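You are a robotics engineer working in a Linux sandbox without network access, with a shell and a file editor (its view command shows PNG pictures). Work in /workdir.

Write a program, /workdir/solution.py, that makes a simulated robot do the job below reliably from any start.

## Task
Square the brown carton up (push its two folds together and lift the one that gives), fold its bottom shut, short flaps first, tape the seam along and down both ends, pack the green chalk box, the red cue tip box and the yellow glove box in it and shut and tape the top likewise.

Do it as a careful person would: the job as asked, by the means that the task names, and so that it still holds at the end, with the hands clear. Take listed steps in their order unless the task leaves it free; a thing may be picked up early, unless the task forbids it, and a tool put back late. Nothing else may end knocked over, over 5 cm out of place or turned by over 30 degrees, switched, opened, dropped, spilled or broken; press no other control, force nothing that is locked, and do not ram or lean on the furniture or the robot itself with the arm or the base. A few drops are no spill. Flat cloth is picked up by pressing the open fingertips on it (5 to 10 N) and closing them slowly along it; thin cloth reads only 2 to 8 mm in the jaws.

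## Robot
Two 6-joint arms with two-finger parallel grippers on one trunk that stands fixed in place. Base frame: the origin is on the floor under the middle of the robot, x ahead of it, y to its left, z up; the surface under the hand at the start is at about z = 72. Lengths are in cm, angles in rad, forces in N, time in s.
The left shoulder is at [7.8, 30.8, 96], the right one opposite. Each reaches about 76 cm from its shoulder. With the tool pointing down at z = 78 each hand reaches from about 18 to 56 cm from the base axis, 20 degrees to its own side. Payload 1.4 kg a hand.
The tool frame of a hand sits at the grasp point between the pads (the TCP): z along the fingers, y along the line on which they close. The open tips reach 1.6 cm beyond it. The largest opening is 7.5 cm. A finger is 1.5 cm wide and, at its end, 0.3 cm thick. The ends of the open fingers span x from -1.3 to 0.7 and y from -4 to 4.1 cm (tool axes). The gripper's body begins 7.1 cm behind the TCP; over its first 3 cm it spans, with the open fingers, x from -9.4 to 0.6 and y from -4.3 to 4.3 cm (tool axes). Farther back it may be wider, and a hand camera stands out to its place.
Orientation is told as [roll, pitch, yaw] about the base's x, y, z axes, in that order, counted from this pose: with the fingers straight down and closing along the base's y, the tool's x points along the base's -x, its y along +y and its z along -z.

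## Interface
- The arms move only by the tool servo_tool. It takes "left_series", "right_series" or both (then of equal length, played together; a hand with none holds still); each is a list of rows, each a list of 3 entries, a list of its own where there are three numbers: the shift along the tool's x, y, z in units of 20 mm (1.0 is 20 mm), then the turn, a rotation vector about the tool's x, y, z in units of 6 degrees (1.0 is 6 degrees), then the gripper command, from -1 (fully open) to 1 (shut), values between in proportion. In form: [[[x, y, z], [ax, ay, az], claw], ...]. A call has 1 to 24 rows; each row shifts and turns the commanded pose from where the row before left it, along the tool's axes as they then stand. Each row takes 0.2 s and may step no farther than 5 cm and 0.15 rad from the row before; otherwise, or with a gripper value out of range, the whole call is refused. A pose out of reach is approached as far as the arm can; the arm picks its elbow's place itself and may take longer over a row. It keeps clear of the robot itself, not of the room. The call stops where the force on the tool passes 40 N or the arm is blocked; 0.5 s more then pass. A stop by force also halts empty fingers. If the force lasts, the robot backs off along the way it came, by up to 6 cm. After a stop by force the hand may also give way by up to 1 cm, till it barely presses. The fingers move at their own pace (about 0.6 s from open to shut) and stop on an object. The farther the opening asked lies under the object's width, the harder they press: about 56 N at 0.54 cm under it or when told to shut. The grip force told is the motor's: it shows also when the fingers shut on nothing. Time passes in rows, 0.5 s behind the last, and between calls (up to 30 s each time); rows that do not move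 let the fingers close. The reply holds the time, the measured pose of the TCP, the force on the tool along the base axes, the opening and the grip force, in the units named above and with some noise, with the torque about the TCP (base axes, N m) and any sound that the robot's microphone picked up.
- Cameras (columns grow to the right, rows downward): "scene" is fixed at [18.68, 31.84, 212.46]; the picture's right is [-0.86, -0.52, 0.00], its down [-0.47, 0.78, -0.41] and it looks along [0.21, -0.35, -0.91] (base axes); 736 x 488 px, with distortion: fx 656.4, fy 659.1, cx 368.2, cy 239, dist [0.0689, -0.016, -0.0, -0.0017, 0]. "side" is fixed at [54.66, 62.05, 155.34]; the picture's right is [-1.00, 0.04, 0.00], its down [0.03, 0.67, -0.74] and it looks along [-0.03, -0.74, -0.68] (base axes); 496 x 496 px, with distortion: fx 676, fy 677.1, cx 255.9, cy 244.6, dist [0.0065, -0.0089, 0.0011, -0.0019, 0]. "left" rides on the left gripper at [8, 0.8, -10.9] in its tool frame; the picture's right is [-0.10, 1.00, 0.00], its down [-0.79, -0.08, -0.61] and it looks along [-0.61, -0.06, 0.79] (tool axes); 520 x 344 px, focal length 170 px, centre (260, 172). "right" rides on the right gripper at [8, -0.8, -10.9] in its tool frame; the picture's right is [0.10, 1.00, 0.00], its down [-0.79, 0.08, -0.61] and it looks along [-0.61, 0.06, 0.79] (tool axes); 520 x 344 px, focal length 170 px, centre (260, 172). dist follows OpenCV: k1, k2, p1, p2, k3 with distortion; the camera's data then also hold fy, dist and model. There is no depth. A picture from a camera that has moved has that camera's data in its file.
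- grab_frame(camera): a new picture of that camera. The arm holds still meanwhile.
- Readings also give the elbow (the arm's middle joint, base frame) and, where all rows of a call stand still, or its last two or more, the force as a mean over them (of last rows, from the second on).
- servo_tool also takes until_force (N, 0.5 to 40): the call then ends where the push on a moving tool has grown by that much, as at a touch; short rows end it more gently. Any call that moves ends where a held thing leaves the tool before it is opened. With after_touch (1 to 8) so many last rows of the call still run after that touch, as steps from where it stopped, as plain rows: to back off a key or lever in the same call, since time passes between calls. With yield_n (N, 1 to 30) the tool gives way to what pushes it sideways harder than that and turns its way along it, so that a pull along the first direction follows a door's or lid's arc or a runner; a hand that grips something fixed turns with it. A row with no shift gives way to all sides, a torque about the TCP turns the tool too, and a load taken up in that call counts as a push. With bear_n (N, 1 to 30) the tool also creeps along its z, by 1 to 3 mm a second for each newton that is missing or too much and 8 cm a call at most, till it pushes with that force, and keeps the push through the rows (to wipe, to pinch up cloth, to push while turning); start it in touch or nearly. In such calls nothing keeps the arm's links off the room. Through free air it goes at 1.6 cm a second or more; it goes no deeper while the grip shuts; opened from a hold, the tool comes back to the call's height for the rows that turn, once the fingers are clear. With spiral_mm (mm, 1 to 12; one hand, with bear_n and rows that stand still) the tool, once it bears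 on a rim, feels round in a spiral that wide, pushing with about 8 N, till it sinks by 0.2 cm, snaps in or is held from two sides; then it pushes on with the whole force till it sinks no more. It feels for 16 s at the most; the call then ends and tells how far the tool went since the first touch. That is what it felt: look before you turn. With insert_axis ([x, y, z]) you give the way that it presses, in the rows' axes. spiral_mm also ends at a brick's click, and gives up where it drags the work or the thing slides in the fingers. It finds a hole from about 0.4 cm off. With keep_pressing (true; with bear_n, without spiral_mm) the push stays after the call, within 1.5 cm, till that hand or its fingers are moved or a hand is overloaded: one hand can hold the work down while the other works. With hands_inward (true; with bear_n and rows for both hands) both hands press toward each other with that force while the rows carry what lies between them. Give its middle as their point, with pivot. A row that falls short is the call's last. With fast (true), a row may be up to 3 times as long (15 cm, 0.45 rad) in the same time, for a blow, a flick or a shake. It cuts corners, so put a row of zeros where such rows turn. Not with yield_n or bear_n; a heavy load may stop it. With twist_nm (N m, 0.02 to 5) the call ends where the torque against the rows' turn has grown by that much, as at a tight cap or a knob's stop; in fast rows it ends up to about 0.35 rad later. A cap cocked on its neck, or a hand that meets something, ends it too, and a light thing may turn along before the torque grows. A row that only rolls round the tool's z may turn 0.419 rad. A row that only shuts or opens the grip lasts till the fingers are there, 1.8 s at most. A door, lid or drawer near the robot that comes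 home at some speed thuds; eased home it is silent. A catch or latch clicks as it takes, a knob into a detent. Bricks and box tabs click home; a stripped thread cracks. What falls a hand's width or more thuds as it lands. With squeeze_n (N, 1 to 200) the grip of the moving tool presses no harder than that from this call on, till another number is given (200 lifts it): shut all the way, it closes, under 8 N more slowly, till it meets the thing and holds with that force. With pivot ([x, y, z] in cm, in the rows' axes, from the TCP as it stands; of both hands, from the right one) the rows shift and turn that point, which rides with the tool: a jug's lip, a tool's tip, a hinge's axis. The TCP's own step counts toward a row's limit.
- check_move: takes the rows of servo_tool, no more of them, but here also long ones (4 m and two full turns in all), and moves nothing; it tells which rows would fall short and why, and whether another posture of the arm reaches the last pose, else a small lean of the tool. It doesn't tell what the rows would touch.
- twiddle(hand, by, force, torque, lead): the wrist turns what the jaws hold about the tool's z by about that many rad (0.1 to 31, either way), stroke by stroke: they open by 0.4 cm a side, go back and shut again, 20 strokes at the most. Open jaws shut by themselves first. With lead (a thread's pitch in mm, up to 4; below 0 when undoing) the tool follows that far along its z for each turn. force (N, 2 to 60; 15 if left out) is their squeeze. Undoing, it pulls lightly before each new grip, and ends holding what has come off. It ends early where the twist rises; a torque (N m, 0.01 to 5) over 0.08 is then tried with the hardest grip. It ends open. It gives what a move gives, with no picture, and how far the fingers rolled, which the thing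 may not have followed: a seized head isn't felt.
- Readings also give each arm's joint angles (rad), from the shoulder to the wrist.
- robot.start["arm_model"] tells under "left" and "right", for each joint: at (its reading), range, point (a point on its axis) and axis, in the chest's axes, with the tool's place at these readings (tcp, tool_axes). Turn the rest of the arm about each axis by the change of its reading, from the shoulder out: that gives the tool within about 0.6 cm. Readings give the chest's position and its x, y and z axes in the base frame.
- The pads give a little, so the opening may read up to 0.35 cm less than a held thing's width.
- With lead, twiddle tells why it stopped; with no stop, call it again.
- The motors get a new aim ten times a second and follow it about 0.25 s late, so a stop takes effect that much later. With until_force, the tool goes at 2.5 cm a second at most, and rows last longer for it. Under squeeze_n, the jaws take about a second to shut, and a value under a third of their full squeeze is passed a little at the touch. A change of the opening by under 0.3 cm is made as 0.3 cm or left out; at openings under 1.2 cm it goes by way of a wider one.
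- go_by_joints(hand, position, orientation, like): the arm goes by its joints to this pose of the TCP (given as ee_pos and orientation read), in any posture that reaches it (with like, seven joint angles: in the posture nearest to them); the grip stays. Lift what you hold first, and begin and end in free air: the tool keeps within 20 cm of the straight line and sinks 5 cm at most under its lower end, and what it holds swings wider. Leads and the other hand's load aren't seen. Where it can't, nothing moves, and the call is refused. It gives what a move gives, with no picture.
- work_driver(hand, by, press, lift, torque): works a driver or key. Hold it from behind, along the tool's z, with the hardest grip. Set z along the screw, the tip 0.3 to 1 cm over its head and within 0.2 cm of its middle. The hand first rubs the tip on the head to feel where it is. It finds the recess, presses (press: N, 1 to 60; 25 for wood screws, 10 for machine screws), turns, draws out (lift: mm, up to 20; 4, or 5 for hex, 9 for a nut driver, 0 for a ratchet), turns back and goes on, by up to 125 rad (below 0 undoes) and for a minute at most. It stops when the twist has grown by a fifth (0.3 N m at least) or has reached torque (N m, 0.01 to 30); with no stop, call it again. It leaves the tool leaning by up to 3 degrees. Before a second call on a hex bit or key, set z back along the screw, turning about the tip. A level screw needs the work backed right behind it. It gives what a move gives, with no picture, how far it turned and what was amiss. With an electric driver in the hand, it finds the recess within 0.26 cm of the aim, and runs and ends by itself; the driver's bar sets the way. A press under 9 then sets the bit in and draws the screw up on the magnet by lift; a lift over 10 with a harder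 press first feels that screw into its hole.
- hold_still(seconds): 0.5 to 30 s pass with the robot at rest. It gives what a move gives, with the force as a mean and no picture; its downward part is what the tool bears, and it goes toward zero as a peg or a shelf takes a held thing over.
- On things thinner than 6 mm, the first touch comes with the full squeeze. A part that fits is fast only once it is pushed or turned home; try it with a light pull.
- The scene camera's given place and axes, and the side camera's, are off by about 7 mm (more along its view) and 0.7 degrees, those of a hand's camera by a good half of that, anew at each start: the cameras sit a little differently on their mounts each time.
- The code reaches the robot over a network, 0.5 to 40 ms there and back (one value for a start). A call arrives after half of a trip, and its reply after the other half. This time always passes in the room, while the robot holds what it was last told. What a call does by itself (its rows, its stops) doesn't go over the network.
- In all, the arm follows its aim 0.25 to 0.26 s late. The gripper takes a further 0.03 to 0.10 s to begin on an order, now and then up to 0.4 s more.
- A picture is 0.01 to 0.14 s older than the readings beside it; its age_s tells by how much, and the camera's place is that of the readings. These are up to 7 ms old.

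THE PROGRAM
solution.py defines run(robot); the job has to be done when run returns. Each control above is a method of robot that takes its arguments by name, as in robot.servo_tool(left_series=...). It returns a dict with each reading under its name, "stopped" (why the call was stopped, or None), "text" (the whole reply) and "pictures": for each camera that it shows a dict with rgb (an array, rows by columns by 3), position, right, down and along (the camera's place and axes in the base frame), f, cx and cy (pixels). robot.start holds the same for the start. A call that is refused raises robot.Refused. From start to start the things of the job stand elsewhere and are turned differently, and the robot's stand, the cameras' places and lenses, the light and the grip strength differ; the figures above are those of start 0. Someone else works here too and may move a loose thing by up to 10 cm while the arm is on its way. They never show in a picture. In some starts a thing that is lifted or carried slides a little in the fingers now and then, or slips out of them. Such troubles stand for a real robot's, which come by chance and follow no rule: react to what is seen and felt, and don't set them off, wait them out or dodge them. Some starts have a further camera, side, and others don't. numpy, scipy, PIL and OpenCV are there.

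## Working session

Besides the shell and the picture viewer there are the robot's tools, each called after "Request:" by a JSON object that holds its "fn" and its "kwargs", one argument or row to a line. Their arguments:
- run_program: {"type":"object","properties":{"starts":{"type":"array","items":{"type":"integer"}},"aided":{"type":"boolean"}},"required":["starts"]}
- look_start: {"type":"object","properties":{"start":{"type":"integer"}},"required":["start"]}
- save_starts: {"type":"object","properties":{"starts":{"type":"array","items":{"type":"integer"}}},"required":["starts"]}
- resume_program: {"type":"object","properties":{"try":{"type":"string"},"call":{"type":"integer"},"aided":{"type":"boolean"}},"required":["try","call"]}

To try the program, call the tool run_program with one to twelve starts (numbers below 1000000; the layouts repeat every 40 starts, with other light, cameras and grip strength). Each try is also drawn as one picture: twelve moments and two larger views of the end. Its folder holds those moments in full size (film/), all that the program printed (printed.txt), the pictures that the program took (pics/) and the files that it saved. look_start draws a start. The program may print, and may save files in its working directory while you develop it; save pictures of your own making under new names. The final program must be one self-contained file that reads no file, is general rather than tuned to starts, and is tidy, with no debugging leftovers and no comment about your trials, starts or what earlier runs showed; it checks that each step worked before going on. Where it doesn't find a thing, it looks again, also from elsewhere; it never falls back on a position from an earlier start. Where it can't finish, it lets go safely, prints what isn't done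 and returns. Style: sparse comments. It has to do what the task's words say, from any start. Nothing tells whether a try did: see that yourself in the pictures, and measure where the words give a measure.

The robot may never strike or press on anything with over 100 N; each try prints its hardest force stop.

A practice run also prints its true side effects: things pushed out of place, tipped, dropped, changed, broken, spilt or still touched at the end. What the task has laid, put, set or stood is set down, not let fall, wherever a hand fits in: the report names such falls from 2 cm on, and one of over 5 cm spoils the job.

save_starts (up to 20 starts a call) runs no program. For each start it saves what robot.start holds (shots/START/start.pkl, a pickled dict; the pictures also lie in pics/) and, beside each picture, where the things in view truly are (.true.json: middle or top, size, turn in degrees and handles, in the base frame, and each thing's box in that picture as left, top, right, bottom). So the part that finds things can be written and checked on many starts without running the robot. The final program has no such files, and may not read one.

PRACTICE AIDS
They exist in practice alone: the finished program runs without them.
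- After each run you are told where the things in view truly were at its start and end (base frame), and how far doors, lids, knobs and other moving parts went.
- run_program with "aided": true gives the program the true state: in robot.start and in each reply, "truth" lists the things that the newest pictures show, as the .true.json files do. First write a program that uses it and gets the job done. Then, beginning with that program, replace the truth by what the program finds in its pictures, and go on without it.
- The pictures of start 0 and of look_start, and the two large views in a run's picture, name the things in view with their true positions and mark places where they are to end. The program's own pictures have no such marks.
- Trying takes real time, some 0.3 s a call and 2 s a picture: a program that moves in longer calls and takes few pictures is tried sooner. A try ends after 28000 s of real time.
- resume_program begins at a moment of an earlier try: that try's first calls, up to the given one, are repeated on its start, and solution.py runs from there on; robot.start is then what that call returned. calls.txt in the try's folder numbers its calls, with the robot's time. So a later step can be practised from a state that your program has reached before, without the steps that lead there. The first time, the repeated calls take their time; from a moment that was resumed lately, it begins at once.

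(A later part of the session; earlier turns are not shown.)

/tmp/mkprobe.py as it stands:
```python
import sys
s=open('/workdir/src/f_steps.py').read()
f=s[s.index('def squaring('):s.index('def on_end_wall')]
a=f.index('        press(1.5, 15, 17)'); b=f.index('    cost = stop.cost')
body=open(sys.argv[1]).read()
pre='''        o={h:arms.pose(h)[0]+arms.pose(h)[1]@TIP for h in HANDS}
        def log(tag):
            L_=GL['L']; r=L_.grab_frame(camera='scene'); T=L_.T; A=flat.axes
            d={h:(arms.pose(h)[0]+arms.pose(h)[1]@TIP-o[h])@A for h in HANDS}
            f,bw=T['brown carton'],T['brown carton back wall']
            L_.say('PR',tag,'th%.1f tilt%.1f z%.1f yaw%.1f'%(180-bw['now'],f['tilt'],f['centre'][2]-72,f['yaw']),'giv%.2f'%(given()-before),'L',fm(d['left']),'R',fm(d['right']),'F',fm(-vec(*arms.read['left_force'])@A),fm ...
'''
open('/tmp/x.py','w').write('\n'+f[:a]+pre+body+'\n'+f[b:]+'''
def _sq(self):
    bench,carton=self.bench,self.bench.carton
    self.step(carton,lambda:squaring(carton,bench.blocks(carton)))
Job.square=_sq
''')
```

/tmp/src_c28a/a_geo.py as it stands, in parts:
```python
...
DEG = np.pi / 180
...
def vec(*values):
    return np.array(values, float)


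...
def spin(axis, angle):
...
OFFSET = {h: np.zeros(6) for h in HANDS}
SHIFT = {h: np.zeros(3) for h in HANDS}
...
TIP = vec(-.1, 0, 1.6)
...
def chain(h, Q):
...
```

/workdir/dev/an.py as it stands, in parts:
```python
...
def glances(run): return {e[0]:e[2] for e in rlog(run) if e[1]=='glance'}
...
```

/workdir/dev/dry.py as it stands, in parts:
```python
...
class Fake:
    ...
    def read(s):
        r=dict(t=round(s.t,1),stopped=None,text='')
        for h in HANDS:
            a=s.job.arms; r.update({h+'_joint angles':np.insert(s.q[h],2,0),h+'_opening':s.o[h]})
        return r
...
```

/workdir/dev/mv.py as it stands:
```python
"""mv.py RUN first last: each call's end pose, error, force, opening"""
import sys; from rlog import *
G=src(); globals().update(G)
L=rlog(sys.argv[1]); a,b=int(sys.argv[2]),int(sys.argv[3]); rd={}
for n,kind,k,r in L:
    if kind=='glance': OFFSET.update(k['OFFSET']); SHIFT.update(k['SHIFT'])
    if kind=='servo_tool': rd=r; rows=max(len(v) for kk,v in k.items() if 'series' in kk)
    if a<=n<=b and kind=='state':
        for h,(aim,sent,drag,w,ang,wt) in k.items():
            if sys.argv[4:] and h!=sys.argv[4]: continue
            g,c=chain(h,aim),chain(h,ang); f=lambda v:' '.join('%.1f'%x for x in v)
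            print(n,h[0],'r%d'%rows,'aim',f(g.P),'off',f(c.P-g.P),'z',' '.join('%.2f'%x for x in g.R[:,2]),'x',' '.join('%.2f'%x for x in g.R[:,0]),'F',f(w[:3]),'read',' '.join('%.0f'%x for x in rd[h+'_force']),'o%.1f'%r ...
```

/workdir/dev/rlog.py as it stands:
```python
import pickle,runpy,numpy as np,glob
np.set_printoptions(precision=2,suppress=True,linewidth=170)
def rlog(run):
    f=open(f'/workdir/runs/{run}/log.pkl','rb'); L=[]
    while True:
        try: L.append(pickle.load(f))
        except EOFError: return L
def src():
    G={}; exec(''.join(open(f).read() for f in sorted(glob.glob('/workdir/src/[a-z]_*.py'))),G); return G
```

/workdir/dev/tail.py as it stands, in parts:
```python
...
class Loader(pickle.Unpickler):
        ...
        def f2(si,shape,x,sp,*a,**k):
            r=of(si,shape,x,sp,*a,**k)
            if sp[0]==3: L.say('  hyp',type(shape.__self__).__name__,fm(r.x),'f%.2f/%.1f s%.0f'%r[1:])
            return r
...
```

Request:
{"fn": "resume_program", "kwargs": {
  "try": "127_start268",
  "call": 126,
  "aided": true
}}

```text
start 268: the program ran to its end; ended at 303 s after 68 calls; force stops 0; side effects: none; picture: runs/128_start268/film.png
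truly, at the start (base frame, cm): brown carton middle [30.7, -6.8, 72.2], turned -137.0 degrees; green chalk box middle [43.7, 15.2, 73.4], turned 71.0 degrees; brown carton inside top [27.7, -3.5, 79.8], turned -137.0 degrees; red cue tip box middle [50.3, -0.6, 73.5], turned -171.0 degrees; yellow glove box middle [63.3, 4.1, 73.7], turned -8.0 degrees; brown carton left bottom flap middle [27.5, 1.8, 72.8], turned to 0.0 degrees (shut 90.0, open 0.0); brown carton front bottom flap middle [24.7, -0.3, 72.2], turned to 0.0 degrees (shut 90.0, open 0.0); brown carton left wall middle [33.3, -4.4, 72.8], turned to 2.0 degrees (shut 90.0, open 0.0); brown carton back wall middle [19.7, -17.0, 73.1], turned to 178.0 degrees (shut 90.0, open 0.0); brown carton back bottom flap middle [13.7, -10.5, 73.1], turned to 0.0 degrees (shut 90.0, open 0.0); brown carton front top flap middle [36.8, -13.3, 72.2], turned to 0.0 degrees (shut 90.0, open 0.0); brown carton left top flap middle [39.1, -10.6, 72.8], turned to 0.0 degrees (shut 90.0, open 0.0); brown carton back top flap middle [25.8, -23.5, 73.1], turned to 0.0 degrees (shut 90.0, open 0.0); carton leaflet middle [53.5, -33.5, 85.3], turned -141.0 degrees
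truly, at the end (base frame, cm): brown carton middle [41.8, -1.8, 72.2], turned -135.0 degrees; green chalk box middle [44.4, 19.3, 73.4], turned -16.0 degrees; brown carton inside top [38.7, 1.4, 79.8], turned -135.0 degrees; red cue tip box middle [60.6, -9.3, 73.5], turned -172.0 degrees; yellow glove box middle [63.3, 4.1, 73.7], turned -8.0 degrees; brown carton back top flap middle [37.5, -18.6, 74.2], turned to 0.0 degrees (shut 90.0, open 0.0); brown carton right wall middle [28.7, -14.8, 73.0], turned to 6.3 degrees (shut 90.0, open 0.0); brown carton back wall middle [31.3, -12.3, 74.2], turned to 173.7 degrees (shut 90.0, open 0.0); brown carton left bottom flap middle [38.4, 6.7, 73.5], turned to -1.1 degrees (shut 90.0, open 0.0); brown carton right bottom flap middle [22.7, -8.8, 73.0], turned to -0.2 degrees (shut 90.0, open 0.0); red tape gun middle [13.8, -44.3, 74.9], turned -22.0 degrees; brown carton back bottom flap middle [25.0, -6.0, 74.1], turned to 0.8 degrees (shut 90.0, open 0.0); carton leaflet middle [53.5, -33.5, 85.3], turned -141.0 degrees; brown carton front bottom flap middle [35.5, 4.5, 72.2], turned to 1.0 degrees (shut 90.0, open 0.0); brown carton left wall middle [44.3, 0.7, 73.4], turned to 6.3 degrees (shut 90.0, open 0.0); brown carton front top flap middle [48.1, -8.1, 72.2], turned to 0.6 degrees (shut 90.0, open 0.0)
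truly, parts that move: brown carton left bottom flap turns from 90 (shut) to 0 (open) degrees: 0 at the start, -7.4 to 0 on the way, -1.1 at the end; brown carton front bottom flap turns from 90 (shut) to 0 (open) degrees: 0 at the start, 0 to 10 on the way, 1 at the end; brown carton left wall turns from 90 (shut) to 0 (open) degrees: 2 at the start, 2 to 29.5 on the way, 6.3 at the end; brown carton back wall turns from 90 (shut) to 0 (open) degrees: 178 at the start, 150.5 to 178 on the way, 173.7 at the end; brown carton back bottom flap turns from 90 (shut) to 0 (open) degrees: 0 at the start, 0 to 11.3 on the way, 0.8 at the end; brown carton front top flap turns from 90 (shut) to 0 (open) degrees: 0 at the start, 0 to 0.6 on the way, 0.6 at the end; brown carton left top flap turns from 90 (shut) to 0 (open) degrees: 0 at the start, 0 to 0 on the way, 0 at the end; brown carton back top flap turns from 90 (shut) to 0 (open) degrees: 0 at the start, 0 to 0 on the way, 0 at the end
END t302
```

```bash
cd /workdir && grep -E "PR|!|TROUB" runs/128_start268/trace.txt | cut -c12-170
```

```text
PR start th2.0 tilt0.0 z0.2 yaw-136.0 giv0.00 L [0.0 0.0 0.0] R [0.0 0.0 0.0] F [14.1 -3.7 -2.9] [-16.6 -0.7 -6.0] 
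PR a8 f13 th5.4 tilt0.0 z0.2 yaw-136.0 giv0.00 L [-0.1 0.0 -0.0] R [-0.2 0.2 1.0] F [12.0 -1.1 -2.9] [-14.6 -3.5 4.7] 
PR a14 f13 th11.3 tilt0.0 z0.2 yaw-136.0 giv0.12 L [-0.1 0.0 -0.0] R [-0.4 0.3 2.5] F [12.2 -0.3 -3.8] [-13.0 -4.4 3.8] 
PR a14 f16 th11.9 tilt0.0 z0.2 yaw-136.0 giv0.35 L [0.0 -0.0 -0.0] R [-0.5 0.3 2.6] F [15.1 -3.7 -4.8] [-16.8 -3.1 4.3] 
PR a14 f19 th11.9 tilt0.0 z0.2 yaw-136.0 giv0.41 L [0.1 -0.1 -0.0] R [-0.5 0.3 2.6] F [16.6 -1.3 -2.8] [-18.6 -2.7 4.1] 
PR a14 f22 th12.0 tilt0.0 z0.2 yaw-136.0 giv0.59 L [0.2 -0.0 -0.0] R [-0.5 0.3 2.7] F [19.6 -1.3 -2.6] [-20.7 -3.8 2.7] 
PR wait th12.0 tilt0.0 z0.2 yaw-136.0 giv0.62 L [0.2 -0.0 -0.0] R [-0.6 0.3 2.7] F [18.8 -1.1 -2.8] [-21.2 -2.8 3.1] 
PR a14 f25 th12.1 tilt0.0 z0.2 yaw-136.0 giv0.75 L [0.3 -0.1 0.0] R [-0.6 0.4 2.7] F [21.1 -1.5 -4.0] [-22.8 -1.8 3.2] 
PR a14 f28 th12.1 tilt0.0 z0.2 yaw-136.0 giv0.86 L [0.4 -0.0 0.0] R [-0.6 0.4 2.6] F [26.2 -4.0 -5.3] [-25.9 -1.7 1.4] 
PR a14 f31 th12.1 tilt0.0 z0.2 yaw-136.0 giv0.94 L [0.4 -0.1 0.1] R [-0.6 0.4 2.7] F [26.3 -2.6 -3.1] [-27.1 -1.8 1.5] 
PR wait th12.1 tilt0.0 z0.2 yaw-136.0 giv0.94 L [0.4 -0.1 0.1] R [-0.7 0.4 2.7] F [25.8 -2.4 -3.1] [-27.7 -2.6 1.0] 
PR a14 f24 th12.1 tilt0.0 z0.2 yaw-136.0 giv0.72 L [0.3 -0.1 0.0] R [-0.6 0.4 2.7] F [17.6 4.6 -4.2] [-21.1 -2.0 0.6] 
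PR a20 f24 th17.5 tilt0.0 z0.2 yaw-136.0 giv0.94 L [0.3 -0.1 -0.0] R [-0.9 0.3 4.1] F [19.2 0.9 -3.1] [-23.9 -1.0 1.5] 
PR a20 f18 th17.7 tilt0.0 z0.2 yaw-136.0 giv0.61 L [-0.0 0.0 -0.0] R [-0.9 0.3 4.1] F [15.5 -1.8 -3.4] [-18.0 -0.4 1.2] 
PR a25 f18 th21.8 tilt0.0 z0.2 yaw-136.0 giv0.85 L [0.0 -0.0 -0.0] R [-1.3 0.1 5.1] F [14.6 -0.2 -2.9] [-19.6 0.8 0.1] 
PR a30 f18 th28.4 tilt0.0 z0.2 yaw-137.0 giv1.27 L [-0.0 0.0 0.0] R [-2.0 -0.4 6.7] F [11.8 3.8 -2.8] [-21.3 -1.1 -0.1] 
PR a30 f14 th28.6 tilt0.0 z0.2 yaw-137.0 giv1.06 L [-0.2 -0.0 -0.0] R [-2.0 -0.5 6.7] F [12.5 -1.5 -1.8] [-16.2 -0.7 1.5] 
PR a35 f14 th29.5 tilt0.0 z0.2 yaw-137.0 giv1.15 L [-0.2 -0.0 -0.0] R [-2.1 -0.5 7.0] F [10.7 0.3 -4.2] [-14.5 0.5 6.0] 
PR a40 f14 th29.2 tilt1.0 z0.4 yaw-137.0 giv1.09 L [-0.2 0.0 0.0] R [-2.2 -0.5 7.4] F [14.6 -4.8 -3.4] [-14.8 1.2 8.5] 
PR a40 f10 th29.2 tilt1.0 z0.4 yaw-137.0 giv0.93 L [-0.3 0.0 -0.0] R [-2.2 -0.5 7.5] F [7.7 1.8 -3.7] [-10.5 2.1 7.7] 
PR a55 f10 th26.8 tilt8.0 z1.5 yaw-136.0 giv0.57 L [-0.5 0.1 0.1] R [-2.6 -0.7 9.3] F [9.7 -1.2 -4.0] [-17.7 4.7 5.6] 
PR a55 f7 th26.5 tilt9.0 z1.6 yaw-136.0 giv0.38 L [-0.6 0.1 -0.0] R [-2.6 -0.8 9.4] F [5.1 1.9 -3.6] [-15.8 3.6 6.4] 
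PR a70 f7 th25.5 tilt11.0 z2.0 yaw-136.0 giv0.26 L [-1.0 0.1 -0.0] R [-3.2 -0.9 10.3] F [8.4 -2.3 -4.2] [-22.1 3.1 4.8] 
PR a70 f4 th25.5 tilt11.0 z2.1 yaw-135.0 giv0.12 L [-1.1 0.0 -0.1] R [-3.2 -0.9 10.5] F [3.6 2.8 -3.5] [-18.3 3.3 4.4] 
PR a55 f2 th25.9 tilt11.0 z2.0 yaw-135.0 giv0.08 L [-1.3 0.1 -0.1] R [-3.1 -0.7 10.1] F [3.2 2.5 -3.4] [-2.9 -3.2 2.9] 
PR a40 f0 th27.8 tilt6.0 z1.3 yaw-135.0 giv0.19 L [-1.4 0.1 -0.1] R [-2.7 -0.4 8.4] F [1.2 2.4 -2.0] [-1.8 -0.7 -1.9] 
PR end th6.3 tilt0.0 z0.2 yaw-135.0 giv-5.10 L [-3.5 0.4 3.5] R [1.4 -0.1 6.4] F [-3.5 3.6 2.1] [1.0 -0.7 -2.6] 
```

```bash
cd /workdir && cat > dev/sq4.py <<'E'
"""sq4.py runs...: where the flap's corner was at 29 degrees in each squaring attempt"""
from an import *
import re,sys,glob
runs=[r.split('/')[-1] for a in sys.argv[1:] for r in sorted(glob.glob('/workdir/runs/'+a+'*'))]
rows=[]
for run in runs:
    try: L=rlog(run)
    except Exception: continue
    tr=open(f'/workdir/runs/{run}/trace.txt').read().split('\n'); G_=glances(run)
    for k,l in enumerate(tr):
        if 'ACT squaring' not in l: continue
        a=int(l.split()[0]); e_=next(m for m in tr[k+1:] if 'done' in m or 'TROUBLE' in m); b=int(e_.split()[0]); g=G_[max(n for n in G_ if n<=a)]
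        OFFSET.update(g['OFFSET']); SHIFT.update(g['SHIFT']); f=g['T']['brown carton']; A=spin(2,f['yaw']*DEG); o=vec(*f['centre'][:2],72)
        T2=G_[min(n for n in G_ if n>b)]['T']; after=180-T2['brown carton back wall']['now']; f2=T2['brown carton']
        S=[(e[0],e[2]) for e in L if e[1]=='state' and a<e[0]<=b and len(e[2])==2]
        if len(S)<6: continue
        est=vec(*g['d']['x'][:2],72); err=(est-o)@A
        tip=lambda h,q:(chain(h,q).P+chain(h,q).R@TIP-est)@A
        sl,sr=tip('left',S[3][1]['left'][4])[0]+11,tip('right',S[3][1]['right'][4])[0]-26
        moved=(vec(*f2['centre'][:2],72)-o)@A
        c=o+A@vec(11+15*np.cos(29*DEG)+(sl+sr)/2-.3,-12.5,0)
        rows.append((c[0],'%s %3d %s rest%3.0f x%.1f y%.0f  tips %.1f %.1f moved %.1f %.1f  errx %.1f %s'%(run[9:],a,'OK' if 'done' in e_ else 'no',after,c[0],c[1],sl,sr,*moved[:2],est[0]-o[0],tr[k-2].split('room')[-1][:4])))
for r in sorted(rows): print(r[1])
E
dev/py dev/sq4.py 127 124 116 2>&1 | cut -c1-170
```

```text
271  87 no rest  8 x15.2 y-27  tips 2.6 2.5 moved 0.2 -1.0  errx -0.6 0.4 
231 102 no rest  7 x15.2 y-25  tips 2.3 2.2 moved -0.2 -0.8  errx -0.6  100
236 112 no rest  8 x15.2 y-22  tips 3.3 2.6 moved 1.5 -0.7  errx -0.6 0.4 
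268 132 no rest  6 x15.3 y-10  tips 2.2 2.4 moved 0.1 -0.4  errx -0.3 0.6 
275 181 no rest 12 x15.4 y-27  tips 3.2 2.4 moved 0.7 0.4  errx -0.8 0.6 
231 132 OK rest 36 x15.5 y-26  tips 2.6 2.2 moved 2.1 0.1  errx -0.5  130
271 398 no rest 11 x15.5 y-23  tips 2.9 2.6 moved 0.2 0.1  errx -0.5 0.3 
294 117 OK rest 36 x15.5 y-17  tips 2.7 2.5 moved 2.0 -0.3  errx -0.6 0.8 
271 113 no rest 11 x15.6 y-29  tips 2.8 2.3 moved -0.1 -0.6  errx -0.5 0.7 
268 159 no rest  7 x15.6 y-12  tips 2.6 2.5 moved 3.8 -0.9  errx -0.4 0.7 
275  74 no rest  9 x15.6 y-27  tips 3.1 2.5 moved 0.3 -0.9  errx -0.7 0.9 
271 371 no rest  7 x15.7 y-21  tips 2.4 2.4 moved 0.7 -0.4  errx -0.4 0.6 
275 101 OK rest 33 x16.1 y-30  tips 3.5 2.5 moved 3.5 -0.7  errx -0.8 0.9 
173 103 no rest  2 x16.2 y-23  tips 2.3 2.1 moved 0.4 -1.2  errx -0.5  101
145  88 no rest 18 x16.3 y-5  tips 2.4 2.1 moved -0.6 -1.4  errx -0.5 0.9 
268 201 no rest 18 x16.4 y-15  tips 2.9 3.0 moved 6.5 -0.6  errx -0.4 0.7 
232  59 OK rest 36 x16.5 y-21  tips 2.4 2.2 moved 2.1 0.1  errx -0.5 0.3 
268 243 no rest  6 x16.6 y-13  tips 2.5 2.6 moved 7.1 -2.4  errx -0.4 0.5 
150 128 OK rest 34 x16.7 y-20  tips 3.0 2.9 moved 1.9 -0.0  errx -0.4 1.6 
268 461 OK rest 36 x16.8 y-17  tips 1.5 1.9 moved 1.5 -0.0  errx -0.3 -0.3
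230 141 OK rest 36 x16.8 y-15  tips 2.9 2.2 moved 2.1 -0.0  errx -0.6 0.9 
268 418 no rest 13 x17.0 y-16  tips 2.5 2.4 moved 3.9 -2.1  errx -0.3 0.5 
254 122 OK rest 35 x17.1 y-17  tips 2.3 2.2 moved 1.5 0.3  errx -0.3 1.2 
275 419 no rest 15 x17.2 y-20  tips 2.9 2.1 moved 2.9 -3.4  errx -0.7 0.1 
283  87 no rest  2 x17.3 y-22  tips 2.7 2.1 moved -0.6 -0.1  errx -0.2 1.0 
228 140 OK rest 36 x17.3 y-16  tips 1.7 2.0 moved 1.1 0.2  errx -0.0 0.9 
155  74 OK rest 37 x17.4 y-26  tips 2.7 2.2 moved 2.1 -0.2  errx -0.8 1.2 
268 287 OK rest 16 x17.4 y-17  tips 2.2 2.4 moved -2.7 -4.7  errx -0.3 0.0 
283 113 OK rest 38 x18.1 y-22  tips 2.6 2.1 moved 2.1 -0.1  errx -0.1 0.6 
268 342 no rest 24 x18.2 y-18  tips 2.6 2.8 moved 5.4 -1.5  errx -0.3 0.9 
236 300 OK rest 29 x18.5 y-24  tips 3.0 2.2 moved 2.7 -0.4  errx -0.7 -0.6
275 301 no rest 24 x18.9 y-22  tips 2.8 2.3 moved 5.3 -2.4  errx -0.6 1.2 
271 233 no rest 14 x18.9 y-26  tips 2.8 2.8 moved 4.1 -3.5  errx -0.4 1.3 
270 151 OK rest 34 x18.9 y-11  tips 3.3 2.8 moved 2.2 -0.1  errx -0.6 1.0 
235  76 OK rest 37 x19.0 y-29  tips 2.9 2.4 moved 2.0 -0.1  errx -0.4 1.6 
236 153 no rest 25 x19.3 y-27  tips 3.4 2.3 moved 7.0 -5.4  errx -0.6 1.5 
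271 179 no rest  4 x19.3 y-25  tips 2.2 2.6 moved 3.0 -3.4  errx -0.5 1.3 
275 140 no rest 24 x19.5 y-26  tips 3.6 2.9 moved 5.5 -1.0  errx -0.7 1.2 
174 137 OK rest 34 x20.8 y-15  tips 2.7 2.6 moved 2.0 0.1  errx -0.5 1.1 
233  87 OK rest 38 x21.1 y-22  tips 2.3 1.9 moved 1.8 -0.1  errx -0.4 1.3 
238  89 no rest  2 x21.5 y-20  tips 2.4 1.6 moved -0.9 0.2  errx -0.4 1.0 
146  90 OK rest 36 x21.7 y-31  tips 2.6 2.3 moved 2.1 -0.1  errx -0.0 1.8 
172  73 OK rest 37 x22.1 y-35  tips 2.6 2.3 moved 2.3 0.0  errx -0.4 1.1 
236 192 no rest 16 x22.1 y-29  tips 3.7 2.4 moved 3.7 -2.0  errx -0.4 0.7 
279  75 OK rest 38 x22.6 y-9  tips 2.9 2.6 moved 2.2 -0.1  errx -0.6 1.7 
239  82 OK rest 38 x22.6 y-8  tips 2.7 2.3 moved 2.1 0.1  errx -0.7 1.7 
238 116 OK rest 37 x22.9 y-21  tips 2.2 1.6 moved 1.4 -0.0  errx -0.5 1.0 
144  83 OK rest 37 x24.2 y-18  tips 2.1 2.3 moved 1.8 0.0  errx -0.4 1.8 
173 174 OK rest 38 x24.4 y-17  tips 2.8 2.6 moved 2.1 -0.1  errx -0.5 0.8 
142 124 OK rest 36 x24.6 y-21  tips 2.8 2.5 moved 2.4 0.1  errx -0.3 1.5 
143  73 OK rest 37 x25.5 y-25  tips 2.5 1.8 moved 2.0 -0.1  errx -0.8 1.3 
147  76 OK rest 34 x26.4 y-33  tips 2.4 2.2 moved 1.9 -0.1  errx -0.4   74
280 105 OK rest 37 x26.8 y-30  tips 2.5 1.8 moved 1.7 0.0  errx 0.1 0.8 
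282  77 OK rest 37 x27.0 y-14  tips 2.7 2.3 moved 1.8 0.2  errx -0.3 1.7 
281 139 OK rest 37 x28.9 y-29  tips 2.9 2.0 moved 2.6 0.1  errx -1.1  137
```

Request:
{"fn": "resume_program", "kwargs": {
  "try": "127_start283",
  "call": 81,
  "aided": true
}}

```text
start 283: the program ran to its end; ended at 227 s after 67 calls; force stops 0; side effects: none; picture: runs/129_start283/film.png
truly, at the start (base frame, cm): brown carton middle [43.2, -15.0, 72.2], turned -128.0 degrees; green chalk box middle [35.1, 9.1, 73.4], turned 68.0 degrees; brown carton inside top [39.7, -12.3, 79.8], turned -128.0 degrees; red cue tip box middle [50.9, 2.1, 73.5], turned 148.0 degrees; yellow glove box middle [65.2, -8.0, 73.7], turned 109.0 degrees; brown carton back bottom flap middle [26.9, -21.3, 73.1], turned to 0.0 degrees (shut 90.0, open 0.0); brown carton back wall middle [33.9, -26.8, 73.1], turned to 178.0 degrees (shut 90.0, open 0.0); brown carton front bottom flap middle [36.2, -9.5, 72.2], turned to 0.0 degrees (shut 90.0, open 0.0); brown carton left bottom flap middle [38.7, -7.0, 72.8], turned to 0.0 degrees (shut 90.0, open 0.0); brown carton left wall middle [45.4, -12.3, 72.8], turned to 2.0 degrees (shut 90.0, open 0.0); brown carton back top flap middle [40.8, -32.3, 73.1], turned to 0.0 degrees (shut 90.0, open 0.0); brown carton front top flap middle [50.2, -20.6, 72.2], turned to 0.0 degrees (shut 90.0, open 0.0); brown carton left top flap middle [52.0, -17.6, 72.8], turned to 0.0 degrees (shut 90.0, open 0.0); carton leaflet middle [55.9, -42.1, 85.3], turned -136.0 degrees; red tape gun middle [15.5, -43.2, 74.9], turned -37.0 degrees
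truly, at the end (base frame, cm): brown carton middle [42.7, -9.7, 72.2], turned -129.0 degrees; green chalk box middle [35.1, 9.1, 73.4], turned 68.0 degrees; brown carton inside top [39.2, -6.9, 79.8], turned -129.0 degrees; red cue tip box middle [46.8, 10.9, 73.5], turned 148.0 degrees; yellow glove box middle [65.2, -8.0, 73.7], turned 109.0 degrees; red tape gun middle [15.5, -43.2, 74.9], turned -37.0 degrees; brown carton right wall middle [30.9, -24.1, 72.4], turned to 2.0 degrees (shut 90.0, open 0.0); brown carton right bottom flap middle [24.4, -18.7, 72.4], turned to 0.1 degrees (shut 90.0, open 0.0); brown carton back wall middle [33.2, -21.3, 73.1], turned to 178.0 degrees (shut 90.0, open 0.0); brown carton left bottom flap middle [38.3, -1.6, 72.8], turned to 0.1 degrees (shut 90.0, open 0.0); brown carton right top flap middle [37.5, -29.4, 72.4], turned to 0.1 degrees (shut 90.0, open 0.0); brown carton back bottom flap middle [26.3, -15.7, 73.1], turned to 0.3 degrees (shut 90.0, open 0.0); brown carton front bottom flap middle [35.8, -4.1, 72.2], turned to 0.2 degrees (shut 90.0, open 0.0); brown carton back top flap middle [40.0, -27.0, 73.1], turned to 0.3 degrees (shut 90.0, open 0.0); brown carton left wall middle [44.9, -7.0, 72.8], turned to 2.0 degrees (shut 90.0, open 0.0); carton leaflet middle [55.9, -42.1, 85.3], turned -136.0 degrees
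truly, parts that move: brown carton back bottom flap turns from 90 (shut) to 0 (open) degrees: 0 at the start, 0 to 0.3 on the way, 0.3 at the end; brown carton back wall turns from 90 (shut) to 0 (open) degrees: 178 at the start, 177.9 to 178 on the way, 178 at the end; brown carton front bottom flap turns from 90 (shut) to 0 (open) degrees: 0 at the start, 0 to 0.2 on the way, 0.2 at the end; brown carton left bottom flap turns from 90 (shut) to 0 (open) degrees: 0 at the start, 0 to 0.1 on the way, 0.1 at the end; brown carton left wall turns from 90 (shut) to 0 (open) degrees: 2 at the start, 2 to 2.1 on the way, 2 at the end; brown carton back top flap turns from 90 (shut) to 0 (open) degrees: 0 at the start, 0 to 0.3 on the way, 0.3 at the end; brown carton front top flap turns from 90 (shut) to 0 (open) degrees: 0 at the start, 0 to 0.2 on the way, 0.2 at the end; brown carton left top flap turns from 90 (shut) to 0 (open) degrees: 0 at the start, 0 to 0.1 on the way, 0.1 at the end
END t227
```

```bash
cd /workdir; grep -E "PR|!|TROUB" runs/129_start283/trace.txt | cut -c12-170
```

```text
PR start th2.0 tilt0.0 z0.2 yaw-129.0 giv0.00 L [0.0 0.0 0.0] R [0.0 0.0 0.0] F [10.7 -3.2 -2.0] [-16.4 2.7 -10.7] 
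PR a8 f13 th2.0 tilt2.0 z0.5 yaw-128.0 giv0.02 L [-0.1 -0.0 -0.0] R [-0.2 0.2 1.4] F [9.2 3.3 -2.7] [-16.8 -2.8 3.4] 
PR a14 f13 th2.0 tilt4.0 z0.9 yaw-129.0 giv0.08 L [-0.1 0.0 -0.0] R [-0.3 0.0 2.7] F [9.9 -1.1 -3.0] [-15.7 -2.9 3.3] 
PR a14 f16 th2.0 tilt4.0 z1.0 yaw-129.0 giv0.18 L [-0.0 -0.0 -0.0] R [-0.3 0.1 2.7] F [12.5 0.3 -1.7] [-17.3 -2.8 3.8] 
PR a14 f19 th2.0 tilt4.0 z1.0 yaw-129.0 giv0.30 L [0.0 -0.0 0.0] R [-0.4 0.1 2.9] F [16.2 -5.2 -2.6] [-18.3 -4.6 2.8] 
PR a14 f22 th2.0 tilt4.0 z1.0 yaw-129.0 giv0.47 L [0.2 -0.0 0.1] R [-0.5 0.0 2.9] F [19.4 -6.3 -2.4] [-21.1 -0.6 1.4] 
PR wait th2.0 tilt4.0 z1.0 yaw-129.0 giv0.56 L [0.2 -0.0 0.1] R [-0.5 0.0 2.9] F [17.9 -6.1 -1.8] [-21.3 -1.3 1.7] 
PR a14 f25 th2.0 tilt4.0 z1.0 yaw-129.0 giv0.72 L [0.3 -0.1 0.1] R [-0.5 0.0 3.0] F [19.0 -0.5 -2.0] [-23.9 -0.6 0.9] 
PR a14 f28 th2.0 tilt4.0 z1.0 yaw-129.0 giv0.94 L [0.5 -0.1 0.1] R [-0.6 0.0 3.0] F [20.1 3.1 -3.2] [-26.6 -1.7 0.5] 
PR a14 f31 th2.0 tilt4.0 z1.0 yaw-129.0 giv1.06 L [0.6 -0.1 0.1] R [-0.6 0.0 3.0] F [25.0 -3.1 -2.5] [-28.5 -2.9 1.7] 
PR wait th2.0 tilt4.0 z1.0 yaw-129.0 giv1.05 L [0.5 -0.1 0.1] R [-0.7 0.0 3.0] F [24.8 -1.2 -2.3] [-28.0 -2.0 1.7] 
PR a14 f24 th2.0 tilt4.0 z1.0 yaw-129.0 giv0.62 L [0.2 -0.1 0.1] R [-0.6 0.0 3.0] F [18.0 1.7 -2.4] [-22.5 -0.3 0.7] 
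PR a20 f24 th2.0 tilt6.0 z1.4 yaw-129.0 giv0.71 L [0.2 -0.1 0.1] R [-0.8 0.1 4.1] F [20.0 -5.0 -1.4] [-24.4 -0.2 2.1] 
PR a20 f18 th2.0 tilt7.0 z1.4 yaw-129.0 giv0.35 L [-0.0 -0.0 0.0] R [-0.7 -0.2 4.3] F [13.4 2.2 -2.8] [-18.6 -1.0 2.3] 
PR a25 f18 th2.0 tilt8.0 z1.8 yaw-130.0 giv0.40 L [-0.1 0.1 0.0] R [-1.0 -0.8 5.4] F [15.8 -7.0 -2.1] [-21.2 1.6 0.9] 
PR a30 f18 th2.0 tilt10.0 z2.1 yaw-131.0 giv0.30 L [-0.2 0.0 0.0] R [-1.2 -1.1 6.5] F [14.3 -4.5 -2.9] [-21.4 1.8 1.6] 
PR a30 f14 th2.0 tilt10.0 z2.1 yaw-131.0 giv0.09 L [-0.3 0.0 0.0] R [-1.1 -1.1 6.6] F [8.4 4.4 -3.0] [-15.9 2.3 0.4] 
PR a35 f14 th2.0 tilt12.0 z2.4 yaw-131.0 giv0.13 L [-0.3 0.0 -0.0] R [-1.4 -1.4 7.6] F [11.2 2.5 -2.3] [-19.7 1.4 0.3] 
PR a40 f14 th2.0 tilt14.0 z2.8 yaw-132.0 giv0.00 L [-0.5 0.0 -0.0] R [-1.7 -1.8 8.7] F [9.5 6.0 -2.3] [-18.6 2.0 0.2] 
PR a40 f10 th2.0 tilt14.0 z2.8 yaw-132.0 giv-0.17 L [-0.6 0.1 -0.0] R [-1.7 -1.6 8.9] F [9.2 -3.8 -1.4] [-14.8 0.7 0.2] 
PR a55 f10 th2.0 tilt18.0 z3.6 yaw-133.0 giv-0.29 L [-0.7 0.1 -0.0] R [-2.7 -2.5 11.5] F [8.6 -1.0 -1.6] [-17.9 1.7 -0.8] 
PR a55 f7 th2.0 tilt19.0 z3.7 yaw-133.0 giv-0.40 L [-0.9 0.1 -0.0] R [-2.7 -2.5 11.7] F [5.9 -3.2 -1.3] [-16.1 -0.4 -0.8] 
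PR a70 f7 th2.1 tilt22.0 z4.4 yaw-135.0 giv-0.43 L [-1.0 0.1 -0.1] R [-4.0 -3.5 14.0] F [5.7 1.5 -2.1] [-21.3 6.0 -6.1] 
PR a70 f4 th2.1 tilt22.0 z4.4 yaw-135.0 giv-0.53 L [-1.2 0.1 0.0] R [-4.0 -3.5 14.0] F [4.1 -1.3 -3.0] [-16.9 4.3 -5.1] 
PR a55 f2 th2.1 tilt18.0 z3.6 yaw-131.0 giv-0.70 L [-1.4 0.1 -0.0] R [-2.8 -1.4 11.5] F [2.5 -2.6 -3.4] [-5.6 -2.8 -1.6] 
PR a40 f0 th2.1 tilt14.0 z2.8 yaw-130.0 giv-0.79 L [-1.6 0.1 -0.0] R [-2.0 -0.6 8.7] F [2.9 -5.7 -2.6] [-2.9 -0.9 -2.7] 
PR end th2.0 tilt0.0 z0.2 yaw-129.0 giv-5.32 L [-3.4 0.0 2.8] R [1.7 0.0 6.6] F [-2.1 0.1 3.6] [0.8 -0.2 -2.4] 
```

```bash
cd /workdir && dev/py dev/mv.py 127_start268 288 299 | cut -c1-150; dev/py - <<'E'
from an import *
for run,ns in (('127_start268',(166,252,294,295,296)),('127_start275',(239,345)),('127_start281',(104,))):
    for e in rlog(run):
        if e[0] in ns and e[1] in('servo_tool','hold_still'):
            r=e[3]; print(run,e[0],e[1],r['stopped'] and r['stopped'][:30],'q',r['left_joint angles'],'F',r['left_force'],'M',r['left_moment'],'o',r['left_opening'],r.get('heard'))
E
```

```text
288 l r3 aim 50.2 8.2 75.2 off -0.0 -0.0 -0.2 z 0.14 -0.69 -0.71 x -0.83 0.30 -0.46 F 0.0 0.0 0.0 read -7 3 3 o0.0
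288 r r3 aim 25.7 -27.7 75.4 off -0.1 0.0 -0.1 z 0.34 0.48 -0.81 x -0.34 0.86 0.37 F 0.0 0.0 0.0 read -0 1 4 o0.0
289 l r5 aim 50.2 8.2 73.7 off -0.4 0.3 -0.4 z 0.14 -0.69 -0.71 x -0.83 0.30 -0.46 F 0.0 0.0 -4.0 read -10 4 8 o0.0
289 r r5 aim 25.7 -27.7 73.9 off -0.2 0.0 0.1 z 0.34 0.48 -0.81 x -0.34 0.86 0.37 F 0.0 0.0 -4.0 read -2 1 10 o0.0
290 l r16 aim 48.0 5.0 73.3 off -0.6 -0.2 0.1 z 0.14 -0.69 -0.71 x -0.83 0.30 -0.46 F -6.3 -9.0 -4.5 read 9 8 4 o0.0
290 r r16 aim 25.7 -27.7 73.9 off -0.2 0.1 0.1 z 0.34 0.48 -0.81 x -0.34 0.86 0.37 F 1.7 2.5 -4.0 read -4 -3 10 o0.0
291 l r7 aim 48.0 5.0 73.3 off -0.7 -0.3 0.2 z 0.14 -0.69 -0.71 x -0.83 0.30 -0.46 F -7.5 -10.6 -5.0 read 10 10 4 o0.0
291 r r7 aim 25.8 -27.2 74.0 off -0.1 -0.4 0.1 z 0.34 0.48 -0.81 x -0.34 0.86 0.37 F 7.5 10.6 -4.0 read -13 -20 8 o0.0
292 l r4 aim 48.0 5.0 73.3 off -0.8 -0.3 0.1 z 0.14 -0.69 -0.71 x -0.83 0.30 -0.46 F -8.6 -12.3 -6.0 read 6 13 5 o0.0
292 r r4 aim 25.8 -27.2 75.5 off 0.3 -0.3 -0.1 z 0.34 0.48 -0.81 x -0.34 0.86 0.37 F 9.8 13.9 -1.4 read -8 -14 -3 o0.0
293 l r5 aim 48.0 5.0 73.3 off -0.9 -0.4 0.2 z 0.14 -0.69 -0.71 x -0.83 0.30 -0.46 F -11.5 -16.4 -6.0 read 12 15 5 o0.0
293 r r5 aim 25.8 -27.2 77.0 off 0.7 -0.0 0.4 z 0.34 0.48 -0.81 x -0.34 0.86 0.37 F 13.8 19.7 -1.9 read -11 -17 1 o0.0
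294 l r7 aim 48.0 5.0 73.3 off -1.2 -0.7 0.2 z 0.14 -0.69 -0.71 x -0.83 0.30 -0.46 F -17.4 -24.8 -6.0 read 16 23 4 o0.0
294 r r7 aim 25.8 -27.2 77.0 off 0.8 0.0 0.6 z 0.34 0.48 -0.81 x -0.34 0.86 0.37 F 19.7 28.1 -2.7 read -16 -28 5 o0.0
296 l r17 aim 48.0 5.0 73.3 off -1.4 -0.4 0.2 z 0.14 -0.69 -0.71 x -0.83 0.30 -0.46 F -5.9 -8.5 -5.0 read 2 -3 -2 o0.0
296 r r17 aim 27.9 -24.1 83.2 off 1.7 0.8 -0.8 z 0.23 0.33 -0.91 x -0.25 0.93 0.27 F 6.6 9.4 -3.4 read -2 -2 -4 o0.0
297 l r14 aim 48.0 5.0 73.3 off 2.8 2.7 0.2 z 0.14 -0.69 -0.71 x -0.83 0.30 -0.46 F -2.2 -3.1 -5.0 read 4 -3 -4 o0.0
297 r r14 aim 33.4 -16.2 88.7 off 0.6 0.2 -3.8 z 0.12 0.17 -0.98 x -0.19 0.97 0.15 F 2.4 3.5 -2.7 read -5 -4 -0 o0.0
299 l r14 aim 48.0 5.0 73.3 off 4.6 4.4 0.6 z 0.14 -0.69 -0.71 x -0.83 0.30 -0.46 F 0.0 0.0 -5.0 read 6 -2 -4 o0.0
299 r r14 aim 27.9 -24.1 83.2 off -1.0 -1.1 -2.3 z 0.23 0.33 -0.91 x -0.25 0.93 0.27 F 0.0 0.0 0.0 read 0 3 3 o0.0
127_start268 166 servo_tool stopped in row 6 (left hand):  q [0.412, 1.162, 0.0, 1.035, 0.82, 1.196, -0.084] F [2.4, 0.6, -0.6] M [-0.03, 0.08, 0.06] o 0.0 None
127_start268 252 servo_tool stopped in row 7 (left hand):  q [0.389, 0.951, 0.0, 1.627, 0.291, 0.801, -0.272] F [-1.5, 0.4, 0.0] M [-0.04, 0.13, -0.01] o 0.0 None
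127_start268 294 servo_tool None q [0.353, 0.986, 0.0, 1.538, 0.206, 0.934, -0.023] F [16.2, 23.2, 4.2] M [0.06, -0.15, -0.05] o 0.0 None
127_start268 295 hold_still stopped (left hand): the force q [0.468, 1.007, 0.0, 1.585, 0.311, 0.763, 0.031] F [-3.7, -0.5, 1.7] M [0.03, 0.12, 0.04] o 0.0 None
127_start268 296 servo_tool None q [0.365, 0.956, 0.0, 1.583, 0.178, 0.984, -0.042] F [1.8, -2.8, -1.9] M [0.0, 0.11, -0.01] o 0.0 None
127_start275 239 servo_tool stopped in row 13 (left hand): q [0.679, 1.065, 0.0, 1.489, -0.342, 1.145, 0.126] F [-0.7, 1.0, 0.4] M [-0.02, 0.06, -0.02] o 0.0 None
127_start275 345 servo_tool stopped in row 14 (left hand): q [0.466, 0.935, 0.0, 1.656, -0.215, 1.258, 0.372] F [-2.3, 1.3, -0.8] M [-0.1, -0.06, -0.02] o 0.0 None
127_start281 104 servo_tool stopped in row 12 (left hand): q [0.457, 1.278, 0.0, 0.937, 0.222, 1.201, 0.344] F [0.0, -1.2, 0.2] M [-0.11, 0.01, 0.01] o 0.0 None
```

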